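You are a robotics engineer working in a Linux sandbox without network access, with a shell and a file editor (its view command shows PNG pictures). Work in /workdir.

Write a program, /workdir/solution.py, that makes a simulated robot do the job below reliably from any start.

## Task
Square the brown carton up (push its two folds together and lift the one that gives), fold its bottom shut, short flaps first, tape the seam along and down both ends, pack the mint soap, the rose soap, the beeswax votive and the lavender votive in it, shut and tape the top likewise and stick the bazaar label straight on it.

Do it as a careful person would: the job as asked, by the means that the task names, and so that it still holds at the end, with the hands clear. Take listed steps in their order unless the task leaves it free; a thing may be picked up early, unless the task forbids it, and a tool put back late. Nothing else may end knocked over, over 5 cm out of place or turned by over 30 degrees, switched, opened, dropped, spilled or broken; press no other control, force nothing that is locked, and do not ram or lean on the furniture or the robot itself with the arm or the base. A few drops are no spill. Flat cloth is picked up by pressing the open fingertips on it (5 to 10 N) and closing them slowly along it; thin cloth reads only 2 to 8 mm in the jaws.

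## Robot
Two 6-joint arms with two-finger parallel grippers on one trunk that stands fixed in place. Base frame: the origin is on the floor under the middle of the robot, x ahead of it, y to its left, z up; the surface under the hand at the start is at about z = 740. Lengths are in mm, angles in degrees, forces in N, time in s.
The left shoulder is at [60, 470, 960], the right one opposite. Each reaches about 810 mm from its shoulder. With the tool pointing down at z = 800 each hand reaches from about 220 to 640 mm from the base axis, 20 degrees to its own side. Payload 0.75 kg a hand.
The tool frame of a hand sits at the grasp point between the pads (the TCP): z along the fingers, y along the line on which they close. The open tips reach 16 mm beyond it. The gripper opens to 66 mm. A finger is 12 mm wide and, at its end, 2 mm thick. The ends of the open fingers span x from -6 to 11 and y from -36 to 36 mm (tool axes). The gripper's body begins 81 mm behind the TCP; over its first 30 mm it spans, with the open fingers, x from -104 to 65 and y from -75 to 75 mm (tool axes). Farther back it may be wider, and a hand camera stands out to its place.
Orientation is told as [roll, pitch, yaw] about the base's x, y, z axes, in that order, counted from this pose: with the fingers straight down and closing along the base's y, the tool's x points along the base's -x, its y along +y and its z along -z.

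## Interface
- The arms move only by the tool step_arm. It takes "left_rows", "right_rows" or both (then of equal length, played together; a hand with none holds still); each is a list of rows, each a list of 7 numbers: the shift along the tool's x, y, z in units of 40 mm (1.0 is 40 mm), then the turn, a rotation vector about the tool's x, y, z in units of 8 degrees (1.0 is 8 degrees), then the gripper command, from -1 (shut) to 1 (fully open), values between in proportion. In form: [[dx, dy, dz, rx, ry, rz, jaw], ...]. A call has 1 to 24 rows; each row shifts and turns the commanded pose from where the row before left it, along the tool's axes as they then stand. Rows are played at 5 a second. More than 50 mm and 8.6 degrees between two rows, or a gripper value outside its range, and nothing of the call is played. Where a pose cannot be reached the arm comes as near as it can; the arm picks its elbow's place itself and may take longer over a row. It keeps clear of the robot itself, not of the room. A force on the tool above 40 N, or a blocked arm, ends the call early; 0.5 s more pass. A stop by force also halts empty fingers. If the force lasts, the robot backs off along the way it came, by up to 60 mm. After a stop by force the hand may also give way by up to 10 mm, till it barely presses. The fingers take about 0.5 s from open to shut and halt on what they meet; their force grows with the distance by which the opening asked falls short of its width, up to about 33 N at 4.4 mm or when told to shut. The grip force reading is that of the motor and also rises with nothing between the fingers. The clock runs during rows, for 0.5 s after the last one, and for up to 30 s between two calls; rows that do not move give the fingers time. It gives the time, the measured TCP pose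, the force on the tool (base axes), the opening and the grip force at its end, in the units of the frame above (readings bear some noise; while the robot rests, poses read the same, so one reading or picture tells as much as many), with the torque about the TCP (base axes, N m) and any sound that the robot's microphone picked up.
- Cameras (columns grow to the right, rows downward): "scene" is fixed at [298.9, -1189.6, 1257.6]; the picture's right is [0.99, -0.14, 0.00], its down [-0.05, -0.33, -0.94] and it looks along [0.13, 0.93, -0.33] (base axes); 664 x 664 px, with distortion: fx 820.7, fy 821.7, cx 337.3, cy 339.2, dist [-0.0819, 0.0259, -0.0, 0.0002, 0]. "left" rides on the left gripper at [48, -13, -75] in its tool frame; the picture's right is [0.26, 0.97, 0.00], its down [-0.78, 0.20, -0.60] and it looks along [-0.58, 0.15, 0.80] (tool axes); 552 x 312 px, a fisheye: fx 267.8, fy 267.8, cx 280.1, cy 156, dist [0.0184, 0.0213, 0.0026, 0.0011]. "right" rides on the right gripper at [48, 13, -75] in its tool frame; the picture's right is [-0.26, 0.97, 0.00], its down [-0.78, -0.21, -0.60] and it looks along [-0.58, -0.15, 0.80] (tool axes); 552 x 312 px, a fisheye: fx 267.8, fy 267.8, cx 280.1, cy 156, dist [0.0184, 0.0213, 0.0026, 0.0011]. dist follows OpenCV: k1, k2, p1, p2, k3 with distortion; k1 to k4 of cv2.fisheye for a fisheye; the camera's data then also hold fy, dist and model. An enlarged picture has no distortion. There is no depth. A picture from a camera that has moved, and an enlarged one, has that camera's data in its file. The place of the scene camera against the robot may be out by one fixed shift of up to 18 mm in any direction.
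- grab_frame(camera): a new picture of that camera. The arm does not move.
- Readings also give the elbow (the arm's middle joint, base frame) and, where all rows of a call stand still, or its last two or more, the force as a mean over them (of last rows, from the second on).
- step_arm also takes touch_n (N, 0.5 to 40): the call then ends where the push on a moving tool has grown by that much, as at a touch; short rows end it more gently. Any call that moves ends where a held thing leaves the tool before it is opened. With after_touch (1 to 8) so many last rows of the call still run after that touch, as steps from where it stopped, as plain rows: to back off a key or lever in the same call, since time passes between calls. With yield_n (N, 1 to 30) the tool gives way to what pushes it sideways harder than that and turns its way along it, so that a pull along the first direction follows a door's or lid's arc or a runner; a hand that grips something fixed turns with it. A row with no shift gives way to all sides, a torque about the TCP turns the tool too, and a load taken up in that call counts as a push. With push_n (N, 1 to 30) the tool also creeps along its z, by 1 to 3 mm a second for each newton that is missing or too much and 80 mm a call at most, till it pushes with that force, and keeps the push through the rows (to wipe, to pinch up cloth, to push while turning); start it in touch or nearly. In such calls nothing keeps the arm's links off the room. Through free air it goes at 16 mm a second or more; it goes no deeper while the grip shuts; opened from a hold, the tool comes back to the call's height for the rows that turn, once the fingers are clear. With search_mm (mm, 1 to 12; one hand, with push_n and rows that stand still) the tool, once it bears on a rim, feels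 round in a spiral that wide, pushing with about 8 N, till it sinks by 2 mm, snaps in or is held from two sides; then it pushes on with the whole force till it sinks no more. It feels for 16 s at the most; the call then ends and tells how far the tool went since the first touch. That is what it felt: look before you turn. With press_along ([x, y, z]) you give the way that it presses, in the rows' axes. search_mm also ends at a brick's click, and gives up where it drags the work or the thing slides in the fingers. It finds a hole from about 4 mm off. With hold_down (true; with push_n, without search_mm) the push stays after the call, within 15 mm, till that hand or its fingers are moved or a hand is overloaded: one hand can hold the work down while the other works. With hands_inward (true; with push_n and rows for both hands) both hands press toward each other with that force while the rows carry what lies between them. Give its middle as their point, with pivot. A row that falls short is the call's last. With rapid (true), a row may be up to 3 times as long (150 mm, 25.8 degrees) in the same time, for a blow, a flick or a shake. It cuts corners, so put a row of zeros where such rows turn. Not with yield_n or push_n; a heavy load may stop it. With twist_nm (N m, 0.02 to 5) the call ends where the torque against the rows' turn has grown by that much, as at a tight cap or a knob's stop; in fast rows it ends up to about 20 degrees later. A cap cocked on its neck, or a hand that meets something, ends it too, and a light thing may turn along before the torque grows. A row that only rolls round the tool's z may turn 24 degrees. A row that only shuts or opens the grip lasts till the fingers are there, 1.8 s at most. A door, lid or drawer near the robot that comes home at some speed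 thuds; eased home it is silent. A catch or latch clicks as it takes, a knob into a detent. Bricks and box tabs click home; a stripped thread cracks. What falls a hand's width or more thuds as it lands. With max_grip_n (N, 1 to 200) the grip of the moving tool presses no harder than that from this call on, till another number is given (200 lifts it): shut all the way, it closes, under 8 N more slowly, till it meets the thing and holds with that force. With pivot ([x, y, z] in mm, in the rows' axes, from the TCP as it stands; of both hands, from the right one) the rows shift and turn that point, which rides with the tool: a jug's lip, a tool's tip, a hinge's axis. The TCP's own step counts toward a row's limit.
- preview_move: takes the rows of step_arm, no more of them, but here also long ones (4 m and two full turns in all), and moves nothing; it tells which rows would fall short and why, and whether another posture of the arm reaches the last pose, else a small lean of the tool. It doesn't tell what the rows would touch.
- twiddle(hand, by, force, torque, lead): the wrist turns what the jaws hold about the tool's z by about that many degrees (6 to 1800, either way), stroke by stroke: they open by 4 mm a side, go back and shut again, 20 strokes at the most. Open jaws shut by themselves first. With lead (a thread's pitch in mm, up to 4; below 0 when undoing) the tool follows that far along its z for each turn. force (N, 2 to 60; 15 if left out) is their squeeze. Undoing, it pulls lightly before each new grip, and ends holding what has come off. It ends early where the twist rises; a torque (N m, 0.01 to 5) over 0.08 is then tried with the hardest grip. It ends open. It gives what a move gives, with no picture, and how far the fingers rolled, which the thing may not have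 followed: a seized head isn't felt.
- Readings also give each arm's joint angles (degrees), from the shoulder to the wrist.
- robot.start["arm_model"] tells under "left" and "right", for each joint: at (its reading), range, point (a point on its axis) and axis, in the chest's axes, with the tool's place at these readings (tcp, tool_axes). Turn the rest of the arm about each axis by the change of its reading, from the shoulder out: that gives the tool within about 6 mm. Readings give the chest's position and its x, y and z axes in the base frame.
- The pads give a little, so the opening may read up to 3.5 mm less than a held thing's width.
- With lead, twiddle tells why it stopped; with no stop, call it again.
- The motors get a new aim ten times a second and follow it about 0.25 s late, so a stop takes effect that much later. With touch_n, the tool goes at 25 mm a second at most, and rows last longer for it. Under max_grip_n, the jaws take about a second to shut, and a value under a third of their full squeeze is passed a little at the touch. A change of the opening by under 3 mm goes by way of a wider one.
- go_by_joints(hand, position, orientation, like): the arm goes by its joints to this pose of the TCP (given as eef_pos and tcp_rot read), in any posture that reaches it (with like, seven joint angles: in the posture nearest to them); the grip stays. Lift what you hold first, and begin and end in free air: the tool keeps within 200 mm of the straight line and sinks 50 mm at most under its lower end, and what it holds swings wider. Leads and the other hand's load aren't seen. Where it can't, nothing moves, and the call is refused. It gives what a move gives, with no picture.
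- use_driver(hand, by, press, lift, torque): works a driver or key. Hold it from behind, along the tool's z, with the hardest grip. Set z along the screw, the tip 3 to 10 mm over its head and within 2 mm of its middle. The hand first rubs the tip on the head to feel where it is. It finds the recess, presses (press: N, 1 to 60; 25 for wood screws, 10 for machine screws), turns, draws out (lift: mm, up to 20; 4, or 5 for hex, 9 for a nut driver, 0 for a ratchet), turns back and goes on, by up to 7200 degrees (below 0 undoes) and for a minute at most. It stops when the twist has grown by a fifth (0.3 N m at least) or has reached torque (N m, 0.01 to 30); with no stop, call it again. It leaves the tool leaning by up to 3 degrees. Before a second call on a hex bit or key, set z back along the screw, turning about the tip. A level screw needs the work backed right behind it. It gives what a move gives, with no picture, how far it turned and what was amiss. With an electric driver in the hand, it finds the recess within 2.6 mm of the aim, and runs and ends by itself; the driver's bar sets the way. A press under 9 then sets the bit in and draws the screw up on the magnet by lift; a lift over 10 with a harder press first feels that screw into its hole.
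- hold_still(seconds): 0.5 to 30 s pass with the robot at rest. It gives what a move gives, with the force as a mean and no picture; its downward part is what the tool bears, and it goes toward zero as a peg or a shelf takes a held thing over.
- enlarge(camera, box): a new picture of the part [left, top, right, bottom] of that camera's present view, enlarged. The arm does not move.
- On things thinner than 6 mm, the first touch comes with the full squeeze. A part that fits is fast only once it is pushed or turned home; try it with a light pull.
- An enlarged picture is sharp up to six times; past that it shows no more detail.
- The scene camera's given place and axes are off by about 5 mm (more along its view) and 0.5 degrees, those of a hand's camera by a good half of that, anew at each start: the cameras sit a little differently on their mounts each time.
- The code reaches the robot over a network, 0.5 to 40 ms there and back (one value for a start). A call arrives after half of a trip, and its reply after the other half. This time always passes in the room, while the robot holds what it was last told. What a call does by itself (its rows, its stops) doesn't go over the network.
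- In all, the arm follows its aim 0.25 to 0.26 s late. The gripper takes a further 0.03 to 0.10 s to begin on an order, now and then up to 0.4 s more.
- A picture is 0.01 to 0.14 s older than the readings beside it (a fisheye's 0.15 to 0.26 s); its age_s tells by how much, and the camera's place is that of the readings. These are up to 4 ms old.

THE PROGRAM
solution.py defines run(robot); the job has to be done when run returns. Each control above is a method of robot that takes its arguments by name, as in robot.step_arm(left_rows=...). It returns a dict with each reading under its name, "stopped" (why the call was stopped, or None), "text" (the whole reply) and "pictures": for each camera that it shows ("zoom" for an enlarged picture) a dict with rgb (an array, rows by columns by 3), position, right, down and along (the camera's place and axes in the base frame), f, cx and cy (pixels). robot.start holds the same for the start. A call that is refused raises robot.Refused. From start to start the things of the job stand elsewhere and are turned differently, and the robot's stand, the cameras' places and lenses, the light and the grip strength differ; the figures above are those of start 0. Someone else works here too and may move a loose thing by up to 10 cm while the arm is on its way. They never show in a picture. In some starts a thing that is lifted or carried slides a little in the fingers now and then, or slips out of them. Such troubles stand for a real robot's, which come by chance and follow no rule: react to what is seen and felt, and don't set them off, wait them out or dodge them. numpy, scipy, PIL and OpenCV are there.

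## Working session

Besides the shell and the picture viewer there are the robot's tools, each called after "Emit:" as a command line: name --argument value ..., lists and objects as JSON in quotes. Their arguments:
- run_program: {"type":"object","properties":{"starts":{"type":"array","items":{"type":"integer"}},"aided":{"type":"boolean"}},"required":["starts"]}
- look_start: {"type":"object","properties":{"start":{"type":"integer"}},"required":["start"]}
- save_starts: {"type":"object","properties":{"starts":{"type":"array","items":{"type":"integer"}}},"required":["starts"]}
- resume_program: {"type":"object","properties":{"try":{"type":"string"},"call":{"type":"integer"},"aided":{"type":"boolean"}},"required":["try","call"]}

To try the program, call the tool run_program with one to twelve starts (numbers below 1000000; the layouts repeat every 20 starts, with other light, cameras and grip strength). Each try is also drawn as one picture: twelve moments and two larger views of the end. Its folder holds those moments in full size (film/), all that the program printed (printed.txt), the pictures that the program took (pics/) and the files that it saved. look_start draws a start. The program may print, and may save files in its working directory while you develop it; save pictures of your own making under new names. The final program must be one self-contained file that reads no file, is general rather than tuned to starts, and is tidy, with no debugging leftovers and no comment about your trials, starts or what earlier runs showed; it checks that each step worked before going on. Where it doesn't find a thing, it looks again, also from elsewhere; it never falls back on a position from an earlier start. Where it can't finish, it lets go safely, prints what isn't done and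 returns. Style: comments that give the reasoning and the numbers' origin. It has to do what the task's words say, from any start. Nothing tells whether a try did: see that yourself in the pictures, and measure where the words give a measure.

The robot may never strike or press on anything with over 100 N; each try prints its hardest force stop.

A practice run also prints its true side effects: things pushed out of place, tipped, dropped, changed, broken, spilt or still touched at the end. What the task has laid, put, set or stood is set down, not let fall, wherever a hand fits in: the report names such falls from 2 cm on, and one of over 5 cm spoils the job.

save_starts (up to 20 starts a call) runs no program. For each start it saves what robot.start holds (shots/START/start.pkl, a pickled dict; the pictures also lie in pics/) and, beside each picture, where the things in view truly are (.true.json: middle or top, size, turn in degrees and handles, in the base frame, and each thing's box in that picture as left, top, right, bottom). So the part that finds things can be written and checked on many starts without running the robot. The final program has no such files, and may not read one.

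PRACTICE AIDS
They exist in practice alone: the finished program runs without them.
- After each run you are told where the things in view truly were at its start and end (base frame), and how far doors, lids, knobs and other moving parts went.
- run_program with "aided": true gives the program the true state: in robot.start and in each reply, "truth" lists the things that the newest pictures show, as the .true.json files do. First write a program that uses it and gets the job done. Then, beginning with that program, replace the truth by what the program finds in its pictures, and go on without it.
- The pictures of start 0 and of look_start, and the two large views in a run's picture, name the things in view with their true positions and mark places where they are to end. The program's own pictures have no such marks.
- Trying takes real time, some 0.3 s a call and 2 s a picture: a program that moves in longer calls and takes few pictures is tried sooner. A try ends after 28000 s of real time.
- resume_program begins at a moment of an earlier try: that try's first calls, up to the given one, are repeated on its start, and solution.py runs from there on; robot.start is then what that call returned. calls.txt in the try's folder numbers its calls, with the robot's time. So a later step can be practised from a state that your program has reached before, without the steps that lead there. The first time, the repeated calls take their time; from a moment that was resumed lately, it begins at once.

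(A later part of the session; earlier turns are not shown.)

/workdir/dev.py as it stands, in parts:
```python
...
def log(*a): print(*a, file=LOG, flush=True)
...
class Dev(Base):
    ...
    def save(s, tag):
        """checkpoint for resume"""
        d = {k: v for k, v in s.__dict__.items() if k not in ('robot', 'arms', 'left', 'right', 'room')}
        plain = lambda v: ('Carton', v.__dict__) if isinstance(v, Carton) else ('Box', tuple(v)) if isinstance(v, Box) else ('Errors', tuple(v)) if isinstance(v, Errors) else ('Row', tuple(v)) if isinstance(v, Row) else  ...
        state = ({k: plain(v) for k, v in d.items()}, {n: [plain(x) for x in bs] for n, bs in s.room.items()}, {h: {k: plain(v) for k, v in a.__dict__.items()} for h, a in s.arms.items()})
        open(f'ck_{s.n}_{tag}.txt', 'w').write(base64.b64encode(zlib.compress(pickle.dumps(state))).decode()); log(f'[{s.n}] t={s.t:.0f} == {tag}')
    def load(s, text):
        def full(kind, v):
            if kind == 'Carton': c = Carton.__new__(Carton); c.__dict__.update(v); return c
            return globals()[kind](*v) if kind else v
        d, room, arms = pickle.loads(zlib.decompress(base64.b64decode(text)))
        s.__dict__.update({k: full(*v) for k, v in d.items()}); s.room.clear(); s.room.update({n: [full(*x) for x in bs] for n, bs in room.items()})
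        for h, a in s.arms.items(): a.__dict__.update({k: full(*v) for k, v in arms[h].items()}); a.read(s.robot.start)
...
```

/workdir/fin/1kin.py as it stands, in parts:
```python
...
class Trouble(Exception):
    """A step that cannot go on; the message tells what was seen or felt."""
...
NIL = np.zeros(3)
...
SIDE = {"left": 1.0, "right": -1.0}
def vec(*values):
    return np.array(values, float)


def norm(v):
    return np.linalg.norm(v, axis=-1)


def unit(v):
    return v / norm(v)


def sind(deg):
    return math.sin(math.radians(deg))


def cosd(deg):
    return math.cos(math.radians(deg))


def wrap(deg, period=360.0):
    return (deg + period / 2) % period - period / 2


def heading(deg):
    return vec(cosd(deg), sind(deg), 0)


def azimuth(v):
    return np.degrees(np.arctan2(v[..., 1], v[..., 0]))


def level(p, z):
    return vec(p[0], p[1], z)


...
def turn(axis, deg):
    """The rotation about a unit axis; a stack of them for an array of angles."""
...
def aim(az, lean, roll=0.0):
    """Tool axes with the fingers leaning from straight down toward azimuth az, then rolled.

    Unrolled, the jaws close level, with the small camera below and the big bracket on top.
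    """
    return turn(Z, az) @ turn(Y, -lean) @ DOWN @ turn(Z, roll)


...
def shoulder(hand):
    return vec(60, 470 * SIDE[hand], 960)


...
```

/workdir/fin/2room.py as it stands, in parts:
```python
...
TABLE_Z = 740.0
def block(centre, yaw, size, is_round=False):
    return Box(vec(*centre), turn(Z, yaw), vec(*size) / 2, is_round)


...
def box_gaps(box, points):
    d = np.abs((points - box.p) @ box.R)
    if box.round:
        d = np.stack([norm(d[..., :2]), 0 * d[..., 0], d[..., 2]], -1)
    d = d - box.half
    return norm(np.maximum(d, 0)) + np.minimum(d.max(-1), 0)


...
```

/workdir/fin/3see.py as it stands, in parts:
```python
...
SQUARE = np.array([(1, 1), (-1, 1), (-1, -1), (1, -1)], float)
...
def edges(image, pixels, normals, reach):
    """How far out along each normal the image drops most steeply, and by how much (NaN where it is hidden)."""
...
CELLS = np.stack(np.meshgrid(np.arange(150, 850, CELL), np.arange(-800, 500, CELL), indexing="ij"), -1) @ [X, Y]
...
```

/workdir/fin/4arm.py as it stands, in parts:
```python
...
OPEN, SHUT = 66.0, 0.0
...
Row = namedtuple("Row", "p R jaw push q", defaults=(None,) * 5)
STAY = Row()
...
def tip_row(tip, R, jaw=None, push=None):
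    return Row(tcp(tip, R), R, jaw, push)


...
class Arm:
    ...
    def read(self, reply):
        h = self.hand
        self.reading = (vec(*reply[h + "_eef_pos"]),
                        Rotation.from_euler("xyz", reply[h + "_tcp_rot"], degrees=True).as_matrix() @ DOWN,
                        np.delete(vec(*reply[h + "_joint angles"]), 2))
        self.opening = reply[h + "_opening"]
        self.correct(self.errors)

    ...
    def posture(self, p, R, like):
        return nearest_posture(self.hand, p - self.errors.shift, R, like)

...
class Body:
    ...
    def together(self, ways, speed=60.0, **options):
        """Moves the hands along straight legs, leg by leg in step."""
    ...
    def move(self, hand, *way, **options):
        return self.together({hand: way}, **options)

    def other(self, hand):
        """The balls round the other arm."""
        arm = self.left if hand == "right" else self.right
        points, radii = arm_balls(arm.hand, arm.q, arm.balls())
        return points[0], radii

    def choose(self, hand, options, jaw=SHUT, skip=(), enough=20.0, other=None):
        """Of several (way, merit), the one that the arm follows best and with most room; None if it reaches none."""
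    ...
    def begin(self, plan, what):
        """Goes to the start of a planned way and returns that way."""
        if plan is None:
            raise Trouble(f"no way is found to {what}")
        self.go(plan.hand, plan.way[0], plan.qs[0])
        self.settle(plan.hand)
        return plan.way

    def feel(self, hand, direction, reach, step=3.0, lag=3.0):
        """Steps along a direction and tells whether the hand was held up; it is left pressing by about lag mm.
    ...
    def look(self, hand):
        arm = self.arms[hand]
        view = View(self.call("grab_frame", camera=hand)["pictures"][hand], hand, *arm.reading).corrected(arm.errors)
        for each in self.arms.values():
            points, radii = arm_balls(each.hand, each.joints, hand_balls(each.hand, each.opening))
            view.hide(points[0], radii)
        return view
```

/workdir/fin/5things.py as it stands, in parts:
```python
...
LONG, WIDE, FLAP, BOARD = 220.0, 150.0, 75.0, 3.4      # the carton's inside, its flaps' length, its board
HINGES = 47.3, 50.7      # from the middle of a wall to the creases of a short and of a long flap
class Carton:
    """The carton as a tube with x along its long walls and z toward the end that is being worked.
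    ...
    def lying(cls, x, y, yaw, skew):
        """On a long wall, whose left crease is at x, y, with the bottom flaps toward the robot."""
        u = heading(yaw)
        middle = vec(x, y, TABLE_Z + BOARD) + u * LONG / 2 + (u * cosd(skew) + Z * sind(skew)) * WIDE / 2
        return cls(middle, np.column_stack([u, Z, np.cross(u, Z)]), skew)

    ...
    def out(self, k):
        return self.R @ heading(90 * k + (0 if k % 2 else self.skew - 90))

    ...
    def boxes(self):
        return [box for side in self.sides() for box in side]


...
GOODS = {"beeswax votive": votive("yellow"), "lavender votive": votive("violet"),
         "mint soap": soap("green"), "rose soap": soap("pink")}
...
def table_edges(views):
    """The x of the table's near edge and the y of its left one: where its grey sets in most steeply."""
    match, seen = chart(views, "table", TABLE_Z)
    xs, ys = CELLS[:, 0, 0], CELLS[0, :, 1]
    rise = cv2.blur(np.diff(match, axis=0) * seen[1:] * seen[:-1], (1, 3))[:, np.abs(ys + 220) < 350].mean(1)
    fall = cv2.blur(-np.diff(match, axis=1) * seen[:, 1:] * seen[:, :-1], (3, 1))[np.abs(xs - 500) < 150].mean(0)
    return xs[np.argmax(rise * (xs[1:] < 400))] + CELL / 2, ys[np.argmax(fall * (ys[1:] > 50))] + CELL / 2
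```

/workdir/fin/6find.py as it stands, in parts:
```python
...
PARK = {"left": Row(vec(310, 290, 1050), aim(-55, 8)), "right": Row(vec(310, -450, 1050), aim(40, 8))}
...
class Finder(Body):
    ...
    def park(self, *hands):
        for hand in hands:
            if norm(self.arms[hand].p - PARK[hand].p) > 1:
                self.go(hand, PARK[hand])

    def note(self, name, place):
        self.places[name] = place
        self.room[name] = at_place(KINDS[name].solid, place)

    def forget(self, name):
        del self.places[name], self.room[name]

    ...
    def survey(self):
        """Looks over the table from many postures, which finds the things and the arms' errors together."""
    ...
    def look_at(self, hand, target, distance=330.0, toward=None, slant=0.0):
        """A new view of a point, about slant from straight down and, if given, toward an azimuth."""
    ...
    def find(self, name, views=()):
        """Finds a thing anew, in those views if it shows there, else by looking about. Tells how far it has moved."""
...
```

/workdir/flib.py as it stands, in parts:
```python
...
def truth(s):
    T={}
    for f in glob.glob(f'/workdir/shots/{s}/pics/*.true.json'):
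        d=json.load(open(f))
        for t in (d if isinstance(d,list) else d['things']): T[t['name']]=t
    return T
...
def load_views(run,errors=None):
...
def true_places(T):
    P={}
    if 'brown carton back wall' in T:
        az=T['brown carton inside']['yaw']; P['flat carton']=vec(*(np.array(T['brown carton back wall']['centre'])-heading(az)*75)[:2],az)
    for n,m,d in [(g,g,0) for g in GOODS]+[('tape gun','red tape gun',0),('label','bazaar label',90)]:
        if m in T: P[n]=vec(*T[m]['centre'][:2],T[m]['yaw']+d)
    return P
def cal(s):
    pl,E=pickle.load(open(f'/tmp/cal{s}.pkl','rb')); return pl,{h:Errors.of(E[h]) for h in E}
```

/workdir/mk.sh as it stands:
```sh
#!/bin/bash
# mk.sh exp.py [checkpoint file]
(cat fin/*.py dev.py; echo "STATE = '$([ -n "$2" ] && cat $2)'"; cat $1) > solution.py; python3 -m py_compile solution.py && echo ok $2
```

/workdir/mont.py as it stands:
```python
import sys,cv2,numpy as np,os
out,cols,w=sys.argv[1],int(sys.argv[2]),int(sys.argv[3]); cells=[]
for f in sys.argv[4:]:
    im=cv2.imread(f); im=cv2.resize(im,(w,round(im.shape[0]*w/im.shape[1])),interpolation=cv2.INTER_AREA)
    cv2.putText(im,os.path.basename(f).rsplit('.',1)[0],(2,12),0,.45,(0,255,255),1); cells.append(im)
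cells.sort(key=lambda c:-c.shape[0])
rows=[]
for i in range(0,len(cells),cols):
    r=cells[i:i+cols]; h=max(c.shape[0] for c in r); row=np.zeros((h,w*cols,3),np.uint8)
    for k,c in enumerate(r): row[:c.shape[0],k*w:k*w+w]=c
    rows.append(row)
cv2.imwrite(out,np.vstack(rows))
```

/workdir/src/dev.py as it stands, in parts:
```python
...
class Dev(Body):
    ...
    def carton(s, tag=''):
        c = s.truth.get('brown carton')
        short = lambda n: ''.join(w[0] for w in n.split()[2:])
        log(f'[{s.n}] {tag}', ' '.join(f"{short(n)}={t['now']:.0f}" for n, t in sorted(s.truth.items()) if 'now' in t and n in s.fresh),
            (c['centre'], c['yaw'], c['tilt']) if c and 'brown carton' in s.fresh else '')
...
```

Emit:
run_program --starts '[15,19]' --aided true

```text
start 15: the program ran to its end; ended at 163 s after 73 calls; force stops 0; side effects: none; picture: runs/067_start15/film.png
truly, at the start (base frame, mm): brown carton middle [402.0, -270.0, 742.0], turned -34.0 degrees; mint soap middle [321.0, -82.0, 753.0], turned -178.0 degrees; brown carton inside top [377.0, -307.0, 818.0], turned -34.0 degrees; rose soap middle [332.0, 4.0, 753.0], turned -114.0 degrees; beeswax votive middle [333.0, 92.0, 758.0], turned 117.0 degrees; lavender votive middle [470.0, 17.0, 758.0], turned 130.0 degrees; bazaar label middle [600.0, -71.0, 815.0], turned -99.0 degrees; brown carton left wall middle [373.0, -251.0, 748.0], turned to 2.0 degrees (shut 90.0, open 0.0); brown carton left top flap middle [421.0, -180.0, 748.0], turned to 0.0 degrees (shut 90.0, open 0.0); brown carton left bottom flap middle [326.0, -321.0, 748.0], turned to 0.0 degrees (shut 90.0, open 0.0); brown carton front bottom flap middle [353.0, -344.0, 742.0], turned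 to 0.0 degrees (shut 90.0, open 0.0); brown carton front top flap middle [452.0, -197.0, 742.0], turned to 0.0 degrees (shut 90.0, open 0.0); brown carton back wall middle [526.0, -354.0, 751.0], turned to 178.0 degrees (shut 90.0, open 0.0); brown carton back bottom flap middle [477.0, -428.0, 751.0], turned to 0.0 degrees (shut 90.0, open 0.0); brown carton back top flap middle [576.0, -280.0, 751.0], turned to 0.0 degrees (shut 90.0, open 0.0); label feeder middle [626.0, -75.0, 777.0], turned -99.0 degrees
truly, at the end (base frame, mm): brown carton middle [402.0, -266.0, 742.0], turned -34.0 degrees; mint soap middle [321.0, -82.0, 753.0], turned -178.0 degrees; brown carton inside top [377.0, -303.0, 818.0], turned -34.0 degrees; rose soap middle [332.0, 4.0, 753.0], turned -114.0 degrees; beeswax votive middle [333.0, 92.0, 758.0], turned 117.0 degrees; lavender votive middle [470.0, 17.0, 758.0], turned 130.0 degrees; bazaar label middle [600.0, -71.0, 815.0], turned -99.0 degrees; brown carton left wall middle [373.0, -247.0, 748.0], turned to 2.0 degrees (shut 90.0, open 0.0); brown carton front bottom flap middle [352.0, -340.0, 742.0], turned to 0.0 degrees (shut 90.0, open 0.0); brown carton left bottom flap middle [325.0, -317.0, 748.0], turned to 0.0 degrees (shut 90.0, open 0.0); brown carton back wall middle [526.0, -351.0, 751.0], turned to 178.0 degrees (shut 90.0, open 0.0); brown carton back bottom flap middle [476.0, -424.0, 751.0], turned to 0.0 degrees (shut 90.0, open 0.0); brown carton left top flap middle [421.0, -176.0, 748.0], turned to 0.0 degrees (shut 90.0, open 0.0); brown carton front top flap middle [452.0, -193.0, 742.0], turned to 0.1 degrees (shut 90.0, open 0.0); brown carton right bottom flap middle [507.0, -441.0, 744.0], turned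 to -0.0 degrees (shut 90.0, open 0.0); brown carton back top flap middle [576.0, -277.0, 751.0], turned to 0.0 degrees (shut 90.0, open 0.0)
truly, parts that move: brown carton left wall turns from 90 (shut) to 0 (open) degrees: 2 at the start, 2 to 2 on the way, 2 at the end; brown carton left top flap turns from 90 (shut) to 0 (open) degrees: 0 at the start, 0 to 0 on the way, 0 at the end; brown carton left bottom flap turns from 90 (shut) to 0 (open) degrees: 0 at the start, 0 to 0 on the way, 0 at the end; brown carton front bottom flap turns from 90 (shut) to 0 (open) degrees: 0 at the start, 0 to 0 on the way, 0 at the end; brown carton front top flap turns from 90 (shut) to 0 (open) degrees: 0 at the start, 0 to 0.1 on the way, 0.1 at the end; brown carton back wall turns from 90 (shut) to 0 (open) degrees: 178 at the start, 178 to 178 on the way, 178 at the end; brown carton back bottom flap turns from 90 (shut) to 0 (open) degrees: 0 at the start, 0 to 0 on the way, 0 at the end; brown carton back top flap turns from 90 (shut) to 0 (open) degrees: 0 at the start, 0 to 0 on the way, 0 at the end

start 19: the program ran to its end; ended at 165 s after 77 calls; force stops 0; side effects: none; picture: runs/067_start19/film.png
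truly, at the start (base frame, mm): brown carton middle [520.0, -223.0, 742.0], turned -105.0 degrees; mint soap middle [351.0, -91.0, 753.0], turned 123.0 degrees; brown carton inside top [477.0, -211.0, 818.0], turned -105.0 degrees; rose soap middle [468.0, 143.0, 753.0], turned -95.0 degrees; beeswax votive middle [357.0, 83.0, 758.0], turned 157.0 degrees; lavender votive middle [434.0, 30.0, 758.0], turned 81.0 degrees; bazaar label middle [641.0, 73.0, 815.0], turned -92.0 degrees; brown carton front bottom flap middle [434.0, -200.0, 742.0], turned to 0.0 degrees (shut 90.0, open 0.0); brown carton left bottom flap middle [447.0, -167.0, 748.0], turned to 0.0 degrees (shut 90.0, open 0.0); brown carton back bottom flap middle [396.0, -345.0, 751.0], turned to 0.0 degrees (shut 90.0, open 0.0); brown carton left wall middle [529.0, -189.0, 748.0], turned to 2.0 degrees (shut 90.0, open 0.0); brown carton right bottom flap middle [390.0, -380.0, 744.0], turned to -0.0 degrees (shut 90.0, open 0.0); brown carton back wall middle [481.0, -368.0, 751.0], turned to 178.0 degrees (shut 90.0, open 0.0); brown carton left top flap middle [611.0, -211.0, 748.0], turned to 0.0 degrees (shut 90.0, open 0.0); brown carton front top flap middle [606.0, -246.0, 742.0], turned to 0.0 degrees (shut 90.0, open 0.0); brown carton back top flap middle [567.0, -391.0, 751.0], turned to 0.0 degrees (shut 90.0, open 0.0)
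truly, at the end (base frame, mm): brown carton middle [518.0, -220.0, 742.0], turned -106.0 degrees; mint soap middle [351.0, -91.0, 753.0], turned 123.0 degrees; brown carton inside top [475.0, -208.0, 818.0], turned -106.0 degrees; rose soap middle [468.0, 143.0, 753.0], turned -95.0 degrees; beeswax votive middle [357.0, 83.0, 758.0], turned 157.0 degrees; lavender votive middle [434.0, 30.0, 758.0], turned 81.0 degrees; bazaar label middle [641.0, 73.0, 815.0], turned -92.0 degrees; brown carton back wall middle [476.0, -364.0, 751.0], turned to 178.0 degrees (shut 90.0, open 0.0); brown carton back bottom flap middle [391.0, -340.0, 751.0], turned to 0.0 degrees (shut 90.0, open 0.0); brown carton right bottom flap middle [385.0, -374.0, 744.0], turned to -0.0 degrees (shut 90.0, open 0.0); brown carton back top flap middle [562.0, -389.0, 751.0], turned to 0.0 degrees (shut 90.0, open 0.0); brown carton front bottom flap middle [432.0, -196.0, 742.0], turned to 0.1 degrees (shut 90.0, open 0.0); brown carton left wall middle [527.0, -186.0, 748.0], turned to 2.0 degrees (shut 90.0, open 0.0); brown carton left bottom flap middle [446.0, -163.0, 748.0], turned to 0.0 degrees (shut 90.0, open 0.0); brown carton front top flap middle [603.0, -245.0, 742.0], turned to 0.1 degrees (shut 90.0, open 0.0); brown carton left top flap middle [609.0, -210.0, 748.0], turned to 0.0 degrees (shut 90.0, open 0.0)
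truly, parts that move: brown carton front bottom flap turns from 90 (shut) to 0 (open) degrees: 0 at the start, 0 to 0.1 on the way, 0.1 at the end; brown carton left bottom flap turns from 90 (shut) to 0 (open) degrees: 0 at the start, 0 to 0 on the way, 0 at the end; brown carton back bottom flap turns from 90 (shut) to 0 (open) degrees: 0 at the start, 0 to 0 on the way, 0 at the end; brown carton left wall turns from 90 (shut) to 0 (open) degrees: 2 at the start, 2 to 2 on the way, 2 at the end; brown carton right bottom flap turns from 90 (shut) to 0 (open) degrees: -0 at the start, -0 to -0 on the way, -0 at the end; brown carton back wall turns from 90 (shut) to 0 (open) degrees: 178 at the start, 178 to 178 on the way, 178 at the end; brown carton left top flap turns from 90 (shut) to 0 (open) degrees: 0 at the start, 0 to 0 on the way, 0 at the end; brown carton front top flap turns from 90 (shut) to 0 (open) degrees: 0 at the start, 0 to 0.1 on the way, 0.1 at the end
```

```bash
cd /workdir; cat > last.sh <<'E'
#!/bin/bash
rm -f pics/a.png; N=$(ls runs | tail -1 | cut -c1-3); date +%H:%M
for D in $(ls -dv runs/${N}_*); do echo "## $D" $(tail -1 $D/calls.txt | cut -c1-30); tail -${T:-200} $D/log.txt | cut -c1-${W:-220}; tail -4 $D/printed.txt | cut -c1-200; done
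ls runs/${N}_*/s[0-9]*.jpg >/dev/null 2>&1 && python3 mont.py pics/a.png ${1:-4} ${2:-480} runs/${N}_*/s[0-9]*.jpg
E
W=600 ./last.sh
```

```text
22:04
## runs/067_start15 73 163.4 s grab_frame
43 99.3 (np.float64(237.5), np.float64(137.5)) {'flat carton': array([ 463.2, -314.2,  -34.2]), 'tape gun': array([ 537.8, -579.4,    4.6]), 'label': array([599.4, -74.6,  -9.7]), 'beeswax votive': array([333.7,  91. , -88.8]), 'lavender votive': array([470.4,  14.3, -84.5]), 'mint soap': array([320.5, -83. ,   1.9]), 'rose soap': array([332.4,   3.2,  65.4])}
[43] t=99 == survey
drag 27.0 19.32374393623999 [ 463.2 -314.2  768. ] [ 21.1  27.9  99.3   0.   52.8 -34.7]
touch [ 462.9 -315.   753.2]
end [ 0.9 -0.9 -0. ]
moved 27.39297923593316 [ 463.2 -314.2  -34.2] [ 433.2 -314.2  -49.2] [ 440.9 -318.6  -38.9]
drag 27.0 19.321093948041906 [ 440.9 -318.6  768. ] [ 21.7  24.6 105.2   0.   50.2 -59.5]
touch [ 441.1 -321.1  753.1]
end [-2.8 -1.6 -0.1]
moved 26.555788846552105 [ 440.9 -318.6  -38.9] [ 463.2 -314.2  -34.2] [ 462.8 -312.2  -35.1]
## runs/067_start19 77 165.4 s grab_frame
43 98.6 (np.float64(287.5), np.float64(182.5)) {'flat carton': array([ 494.5, -304.6, -106. ]), 'tape gun': array([ 560.2, -600.9,   10.7]), 'label': array([642. ,  63.2,  -2.4]), 'beeswax votive': array([357.2,  76.6, -87. ]), 'lavender votive': array([434.2,  22.4, -91.9]), 'mint soap': array([348.8, -97. , -57.6]), 'rose soap': array([469.8, 135.4,  83.8])}
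[43] t=99 == survey
drag 26.999999999999773 19.264963753439993 [ 494.5 -304.6  768. ] [ 20.8  32.9  90.1   0.   57.  -53.2]
touch [ 494.3 -303.4  750.3]
end [ 1.7 -2.2  0.5]
moved 22.39881138429832 [ 494.5 -304.6 -106. ] [ 464.5 -304.6 -121. ] [ 474.9 -301.5 -108.6]
drag 27.0 19.404589573760084 [ 474.9 -301.5  768. ] [ 22.1  30.2  95.    0.   54.7 -79.3]
touch [ 475.4 -301.7  750.4]
end [-3.8  3.2 -0.1]
moved 18.95631151439679 [ 474.9 -301.5 -108.6] [ 494.5 -304.6 -106. ] [ 491.9 -302.2 -106.6]
```

```bash
cd /workdir; cat > fin/7goods.py <<'E'


# ---------------------------------------------------------------- moving the goods

PACKING_LEANS = 25, 30      # steeper, the hand does not reach the carton's floor; flatter, it meets the rim
Grip = namedtuple("Grip", "lean side turn")      # turn: of the hand's azimuth against the thing's yaw


def is_soap(name):
    return "soap" in name


def holding(name, place, grip, rise=0.0):
    """The tool's pose as it grips a good at a place: across a soap's width, or round a votive's upper half."""
    R = turn(Z, place[2] + grip.turn) @ turn(X, grip.side) @ aim(0, grip.lean)
    return Row(level(place, TABLE_Z + (24 if is_soap(name) else 30) + rise), R)


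def footprint(boxes):
    """Points round the edges of boxes, seen from above."""
    ring = np.array([a + (b - a) * t for a, b in zip(SQUARE, np.roll(SQUARE, -1, 0)) for t in np.arange(0, 1, 0.1)])
    return np.vstack([box.p + (np.clip(ring / norm(ring)[:, None] if box.round else ring, -1, 1) * box.half[:2]) @ box.R.T[:2]
                      for box in boxes])


def apart(points, boxes):
    """The least level distance from each of the points to the upright boxes."""
    return np.min([box_gaps(box._replace(half=box.half + Z * 1000), points) for box in boxes], 0)


class Mover(Finder):
    """Picks the goods up and sets them down."""

    def grip_plan(self, hand, name, leans, sides=(0,), jaw=OPEN):
        """(plan, grip) for taking a good with that hand, or (None, None) if the hand finds no room."""
        options = {}
        for grip in product(leans, sides, (90, -90) if is_soap(name) else range(-180, 180, 15)):
            row = holding(name, self.places[name], Grip(*grip))
            way = [Row(row.p - row.R[:, 2] * 35 + Z * 40, row.R, jaw), row, Row(row.p + Z * 60, row.R)]
            options[Grip(*grip)] = way, -abs(grip[0] - 28) / 4 - abs(grip[1]) / 3
        plan = self.choose(hand, options.values(), jaw, (name,), 12, self.other(hand))
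        if plan is None or plan.gap < 1 or plan.worth < -25:
            return None, None
        return plan, next(grip for grip, (way, _) in options.items() if way is plan.way)

    def any_grip_plan(self, name):
        """The best way that either hand has to take a good, leaning and narrowing the jaws where it must."""
        for leans, sides, jaw in (((15, 28, 40), (0,), OPEN), (range(0, 60, 8), (0, -9, 9, -18, 18), 58)):
            found = [pair for hand in SIDE if (pair := self.grip_plan(hand, name, leans, sides, jaw))[0]]
            if found:
                return max(found, key=lambda pair: pair[0].worth)
        raise Trouble(f"neither hand gets at the {name}")

    def take(self, name, plan, grip):
        """Grips a good and lifts it. Tells whether it is held; if not, its place is known anew."""
        hand, arm = plan.hand, self.arms[plan.hand]
        self.park(*set(SIDE) - {hand})
        above = self.begin(plan, f"grip the {name}")[0]
        if self.find(name, [self.look(hand)]) > 15 or norm(arm.p - above.p) > 1:
            return False
        row = holding(name, self.places[name], grip)
        row = Row(row.p, row.R if is_soap(name) else above.R)
        if not self.move(hand, Row(row.p - row.R[:, 2] * 20 + Z * 15, row.R), row, speed=80, may_stop=True):
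            self.move(hand, Row(jaw=SHUT), STAY, STAY, max_grip_n=20)
            # The goods are 46 and 48 across, less what the pads give.
            if 40 < arm.opening < 51 and not self.move(hand, Row(row.p + Z * 60), speed=100, may_stop=True):
                self.forget(name)
                arm.load = np.array([[*(row.R.T @ (-Z * 11)), 42 if is_soap(name) else 31]])
                return True
        self.move(hand, Row(jaw=OPEN), STAY, Row(above.p))
        self.find(name)
        return False

    def put(self, name, plan):
        """Sets the held good down at the end of the plan's way and draws the hand back along it."""
        arm = self.arms[plan.hand]
        *over, down = self.begin(plan, f"set the {name} down")
        self.move(plan.hand, *over[1:], Row(down.p + Z * 8), speed=80)
        self.feel(plan.hand, -Z, 24, lag=2)
        self.move(plan.hand, Row(jaw=arm.opening + 11), STAY, STAY)
        arm.load = np.zeros((0, 4))
        self.move(plan.hand, *over[::-1], speed=90)

    def free_spots(self, name, kept_free):
        """Places on the table with room round them, those that suit the right hand first."""
        spots = (CELLS + Z * TABLE_Z)[::4, ::4].reshape(-1, 3)
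        things = [box for other, boxes in self.room.items() for box in boxes if other != "table" and other != name]
        room = np.minimum(apart(spots, things) - 55, apart(spots, kept_free) - 35)
        reach = norm((spots - shoulder("right"))[:, :2])
        merit = np.minimum(room, 25) - np.maximum(reach - 600, 0) / 2 - np.abs(spots[:, 1]) / 20
        good = (room > 0) & (spots[:, 0] > self.edges[0] + 50) & (spots[:, 1] < self.edges[1] - 50)
        return sorted(zip(merit[good], spots[good]), key=lambda pair: -pair[0])[:40]

    def relocate(self, name, kept_free):
        """Sets a good down outside those boxes, if it can where the right hand gets it well for packing."""
        for _ in range(4):
            plan, grip = self.any_grip_plan(name)
            spots = self.free_spots(name, kept_free)
            if not spots:
                raise Trouble(f"there is no free spot for the {name}")
            if not self.take(name, plan, grip):
                continue
            options = []
            for (merit, spot), az in product(spots, range(-180, 180, 20)):
                place = vec(*spot[:2], az - grip.turn)
                askew = abs(wrap(az - azimuth(spot - shoulder("right")), 180)) * is_soap(name)
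                options.append(([holding(name, place, grip, 60), holding(name, place, grip)], merit - askew / 4, place))
            plan = self.choose(plan.hand, [option[:2] for option in options], 58, enough=10, other=self.other(plan.hand))
            self.put(name, plan)
            self.note(name, next(place for way, _, place in options if way is plan.way))
            self.find(name, [self.look(plan.hand)])
            return
        raise Trouble(f"the {name} could not be taken")

    def make_room(self, kept_free):
        """Moves the goods that stand in those boxes out of them."""
        for name in GOODS:
            if name in self.places and apart(footprint(self.room[name]), kept_free).min() < 0:
                self.relocate(name, kept_free)
E
cat > fin/8open.py <<'E'


# ---------------------------------------------------------------- squaring the carton and standing it up

SEAM = 133.0      # the seam's azimuth at which the right wrist gets the gun over both ends of the carton
OVERBEND = 134.0      # a crease springs back by about 40 %, and the walls go no farther than 135


def flat_outline(place, margin=0.0):
    return block(level(place, TABLE_Z), place[2], vec(LONG + WIDE, 2 * (HINGES[1] + FLAP), 0) + 2 * margin)


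def folds_apart(a, b):
    """How far the flat carton's two folds are from each other at two places."""
    return sum(norm(level(a - b, 0) + (heading(a[2]) - heading(b[2])) * s * (LONG + WIDE) / 2) for s in (1, -1))


def dragged(place, spot, stroke):
    """The flat carton's places as a spot of it is drawn along; friction resists turning as if at 130 mm out."""
    places = [place]
    for _ in range(6):
        lever = np.cross(Z, turn(Z, places[-1][2]) @ spot)
        spin = lever @ stroke / 6 / (130 ** 2 + spot @ spot)
        places.append(places[-1] + stroke / 6 - lever * spin + Z * math.degrees(spin))
    return places


def fold_arc(left_fold, u, skew):
    """Where the right fold is when the walls stand at that angle."""
    return left_fold + u * (LONG + WIDE * cosd(skew)) + Z * WIDE * sind(skew)


class Opener(Mover):
    """Turns the flat carton into a tube that stands with its bottom flaps up."""

    @property
    def spot(self):
        """Where both hands reach all round the carton, and far enough on the table to press on it."""
        return vec(max(400, self.edges[0] + 85), -195, 0)

    def squaring_plans(self, place, least):
        """(left plan, right plan, left fold) for squaring the carton at a place; None if worth less than least."""
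        u, found = heading(place[2]), []
        for skip, offset in product(((), tuple(GOODS)), (0, -30, 30)):
            fold = level(place, TABLE_Z) - u * (LONG + WIDE) / 2 + np.cross(Z, u) * offset
            tips = {"left": [fold - u * 8 + Z * z for z in (70, 0)],
                    "right": [fold_arc(fold, u, 0) + u * 22 + Z * z for z in (70, 7)]
                    + [fold_arc(fold, u, skew) for skew in (2, 45, 90, OVERBEND)]}
            plans = []
            # Each finger leans from outside: the left one clear of the rising wall, the right one in under the fold.
            for hand, az, leans in (("left", place[2], (45, 41, 49)), ("right", place[2] + 180, (32, 27, 37))):
                options = [([tip_row(tip, aim(az, lean, roll) @ turn(Y, side), OPEN) for tip in tips[hand]],
                            -abs(side) / 4 - abs(lean - leans[0]) / 2 - abs(offset) / 15 - 5 * len(skip) / 4)
                           for lean, roll, side in product(leans, (90, -90), (0, -12, 12))]
                plans.append(self.choose(hand, options, SHUT, ("flat", "carton", *skip), 12))
            if all(plans) and min(plan.worth for plan in plans) > least:
                found.append((*plans, fold))
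        return max(found, key=lambda plans: plans[0].worth + plans[1].worth, default=None)

    def standing_plan(self, lying):
        """The right hand's way to pinch the upper bottom flap, let the tube hang from it and stand it on the spot."""
        az, flap = lying.yaw + 90, lying.sides()[1][1].p
        hang = vec(flap[0] + 20, min(flap[1], -130), 1025)
        goal = self.spot + heading(SEAM - 90) * (WIDE + BOARD) / 2 + Z * (TABLE_Z + 2 * HINGES[1] + 1.5 * FLAP)
        options = []
        for lean, roll, side in product((85, 77), (90, -90), (0, -15, 15, -30, 30)):
            def pose(p, az, lean):
                return Row(p, aim(az, lean, roll) @ turn(Y, side))
            # The tube hangs 5 degrees off the flap's line, as its weight bends the crease.
            options.append(([pose(flap - heading(az) * 70 + Z * 60, az, lean), pose(flap - heading(az) * 70, az, lean),
                             pose(flap, az, lean), pose(flap + Z * 50, az, lean), pose(flap + (hang - flap) * 0.8, az, 55),
                             pose(hang, az, -5), pose(goal + Z * 46, SEAM - 90, -5), pose(goal + Z * 2, SEAM - 90, -5)],
                            -abs(side) / 5 - (85 - lean) / 4))
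        return self.choose("right", options, 50, ("flat", "carton"), 15)

    def squaring_place(self):
        """The nearest place for the flat carton at which both hands can square it, and their plans for that."""
        here = self.places["flat carton"]
        others = [vec(*place) for place in product(range(380, 481, 25), range(-320, -139, 20), range(-110, -59, 10))]
        fixed = footprint(self.room["tape gun"] + self.room["label"])
        for place in [here] + sorted(others, key=lambda other: folds_apart(other, here)):
            least = -4 if place is here else 4      # a drag falls short, so it aims at a clearly better place
            if place is not here and apart(fixed, [flat_outline(place)]).min() < 20:
                continue
            left_fold = level(place, 0) - heading(place[2]) * (LONG + WIDE) / 2
            standing = self.standing_plan(Carton.lying(*left_fold[:2], place[2], 70))
            if standing and standing.worth > least and (plans := self.squaring_plans(place, least)):
                return place, plans
        raise Trouble("there is no place where both hands can square the carton")

    def drag(self, goal, kept_free):
        """One stroke toward the goal with the open fingertips pressed on the flat carton."""
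        place, options = self.places["flat carton"], []
        fixed = footprint(self.room["tape gun"] + self.room["label"])
        nearest = min(apart(fixed, [flat_outline(place)]).min(), 12)
        for a, b in product(range(-150, 151, 50), (-40, 0, 40)):      # on the walls, which do not give
            spot = vec(a, b, 0)
            start, end = (level(x, TABLE_Z + 12) + turn(Z, x[2]) @ spot for x in (place, goal))
            for share in (1.15, 0.6):
                stroke = (end - start) * share
                places = dragged(place, spot, stroke)
                if min(apart(fixed, [flat_outline(x)]).min() for x in places) >= nearest - 2:
                    for lean in (5, 20, 35):
                        R = aim(azimuth(start - shoulder("right")), lean)
                        way = [tip_row(tip, R, OPEN) for tip in (start + Z * 50, start, start + stroke)]
                        options.append((way, -folds_apart(places[-1], goal) / 2 - lean / 5, places))
        plan = self.choose("right", [option[:2] for option in options], OPEN, ("flat", *GOODS))
        if plan is None:
            raise Trouble("the flat carton cannot be drawn nearer")
        self.make_room(kept_free + [flat_outline(x, 15) for x in next(o[2] for o in options if o[0] is plan.way)])
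        self.park("left")
        _, start, end = self.begin(plan, "drag the carton")
        self.move("right", Row(start.p + Z * 8))
        self.feel("right", -Z, 24, step=2, lag=2)
        z = self.right.at[2]
        self.move("right", Row(level(start.p, z), push=-Z * 7), STAY, Row(level(end.p, z)), STAY,
                  Row(push=NIL), Row(end.p + Z * 50), speed=60)
        self.note("flat carton", next(o[2] for o in options if o[0] is plan.way)[-1])
        self.find("flat carton", [self.look_at("right", level(self.places["flat carton"], TABLE_Z), 380)])

    def lay_ready(self):
        """Brings the flat carton to where it can be squared, with the goods out of the way; gives the plans."""
        for _ in range(10):
            place, plans = self.squaring_place()
            behind = -level(plans[0].way[0].R[:, 2], 0)
            kept_free = [block(self.spot, SEAM, (LONG + 90, WIDE + 90, 1)), flat_outline(place, 10),
                         block(plans[2] + unit(behind) * 80, azimuth(behind), (160, 75, 1))]
            if place is not self.places["flat carton"]:
                self.drag(place, kept_free)
                continue
            self.make_room(kept_free)
            self.begin(plans[0], "reach the left fold")
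            self.begin(plans[1], "reach the right fold")
            if self.find("flat carton", [self.look(hand) for hand in SIDE]) < 8 and all(
                    norm(self.arms[plan.hand].p - plan.way[0].p) < 1 for plan in plans[:2]):
                return plans
        raise Trouble("the flat carton could not be laid ready")

    def push_open(self, left, right, fold):
        """Pushes the right fold toward the left one, which a fingertip stops, and lifts it round its arc."""
        u, L, R = heading(self.places["flat carton"][2]), self.left, self.right
        self.together({"left": [Row(jaw=SHUT), Row(left.way[1].p + Z * 14)],
                       "right": [Row(jaw=SHUT), Row(right.way[1].p + Z * 7)]})
        for hand in SIDE:
            if not self.feel(hand, -Z, 30, step=2, lag=2):
                raise Trouble(f"the {hand} hand does not feel the table beside the carton")
        # 7 mm up, the fingertip meets the fold in the notch between its two boards.
        z = R.at[2] + 7
        self.move("right", Row(level(R.p, z + 5)), Row(level(R.p, z)), speed=40)
        if not self.feel("right", -u, 60, step=4):
            raise Trouble("the right hand does not feel the carton's fold")
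        start = level(R.at, z) - fold_arc(NIL, u, 2)

        def arc(skew, below=0.0):
            return fold_arc(start, u, skew) - Z * below

        # The fold needs 13 N to give at first and hardly any once it is half up.
        for skews, force in (((2, 12), 5), ((12,), 13), ((16, 20), 7), ((30, 40), 4), ((50, 60), 1), ((70, 80, 90), 0)):
            push = unit(arc(skews[-1]) - L.p) * force
            way = [Row(push=-push)] + [Row(arc(skew)) for skew in skews] + [STAY]
            self.together({"left": [Row(push=0.7 * push)] * len(way), "right": way})
        self.move("right", Row(arc(90, 2)))
        self.move("left", Row(L.p + Z * 8 - u * 5), Row(L.p - u * 60 + Z * 90), speed=80)
        there = np.linspace(90, OVERBEND, 6)
        self.move("right", *(Row(arc(skew, 2)) for skew in there), STAY, *(Row(arc(skew, 1.5)) for skew in there[::-1]),
                  Row(arc(90, -40)), speed=50)
E
cat > exp.py <<'E'
def run(robot):
    b=Dev(robot); b.survey(); log(b.n,b.t,b.edges,b.places); b.save('survey')
E
./mk.sh exp.py; cat > /tmp/t3.py <<'E'
exec(open('/workdir/flib.py').read())
st=pickle.load(open('/workdir/shots/0/start.pkl','rb'))
class M: start=st
G={15:((538,-579,5),(238,138)),19:((560,-601,11),(288,183)),13:((504,-451,10),(290,340))}
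def setup(s,cls):
    b=cls(M); P=true_places(truth(s))
    if s<10: V=load_views(f'066_start{s}',cal(s)[1]); P.update(true_places(V[-1].info['truth'])); b.edges=table_edges(V)
    else: P['tape gun']=vec(*G[s][0]); b.edges=G[s][1]
    for n in P: b.note(n,P[n])
    for h in SIDE: a=b.arms[h]; a.q=a.posture(PARK[h].p,PARK[h].R,a.q)
    return b
if __name__=='__main__':
  for s in map(int,sys.argv[1:]):
    b=setup(s,Opener); t0=time.time(); here=b.places['flat carton']
    place,plans=b.squaring_place(); behind=-level(plans[0].way[0].R[:,2],0)
    kf=[block(b.spot,SEAM,(LONG+90,WIDE+90,1)),flat_outline(place,10),block(plans[2]+unit(behind)*80,azimuth(behind),(160,75,1))]
    conf=[n for n in GOODS if apart(footprint(b.room[n]),kf).min()<0]
    print(s,here,'->',place if place is not here else 'same',[(round(p.gap),round(p.worth)) for p in plans[:2]],conf,round(time.time()-t0,1))
    for n in GOODS:
        t0=time.time()
        try: p,g=b.any_grip_plan(n); r=b.grip_plan('right',n,PACKING_LEANS)[0]; print('     ',n[:4],p.hand[0],tuple(g),round(p.gap),round(p.worth),'direct' if r else '',b.free_spots(n,kf)[:1] if n in conf else '',round(time.time()-t0,1))
        except Trouble as e: print('     ',e)
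E
(python3 /tmp/t3.py 0 1 2 3 4 13 15 > /tmp/o1 2>&1 &  python3 /tmp/t3.py 5 6 7 8 9 19 > /tmp/o2 2>&1; wait); cat /tmp/o1 /tmp/o2
```

```text
ok
0 [ 463.1 -178.6  -97. ] -> same [(2, -2), (19, 9)] ['rose soap'] 0.4
      bees l (28, 0, -150) 29 11   0.2
      lave l (32, -18, -75) 11 2   2.0
      mint l (28, 0, -90) 23 11   0.0
      rose l (15, 0, -90) 17 7  [(np.float64(3.0), array([ 310., -440.,  740.]))] 0.0
Traceback (most recent call last):
  File "/tmp/t3.py", line 15, in <module>
    place,plans=b.squaring_place(); behind=-level(plans[0].way[0].R[:,2],0)
                ~~~~~~~~~~~~~~~~^^
  File "/workdir/fin/8open.py", line 89, in squaring_place
    raise Trouble("there is no place where both hands can square the carton")
Trouble: there is no place where both hands can square the carton
Traceback (most recent call last):
  File "/tmp/t3.py", line 15, in <module>
    place,plans=b.squaring_place(); behind=-level(plans[0].way[0].R[:,2],0)
                ~~~~~~~~~~~~~~~~^^
  File "/workdir/fin/8open.py", line 89, in squaring_place
    raise Trouble("there is no place where both hands can square the carton")
Trouble: there is no place where both hands can square the carton
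```

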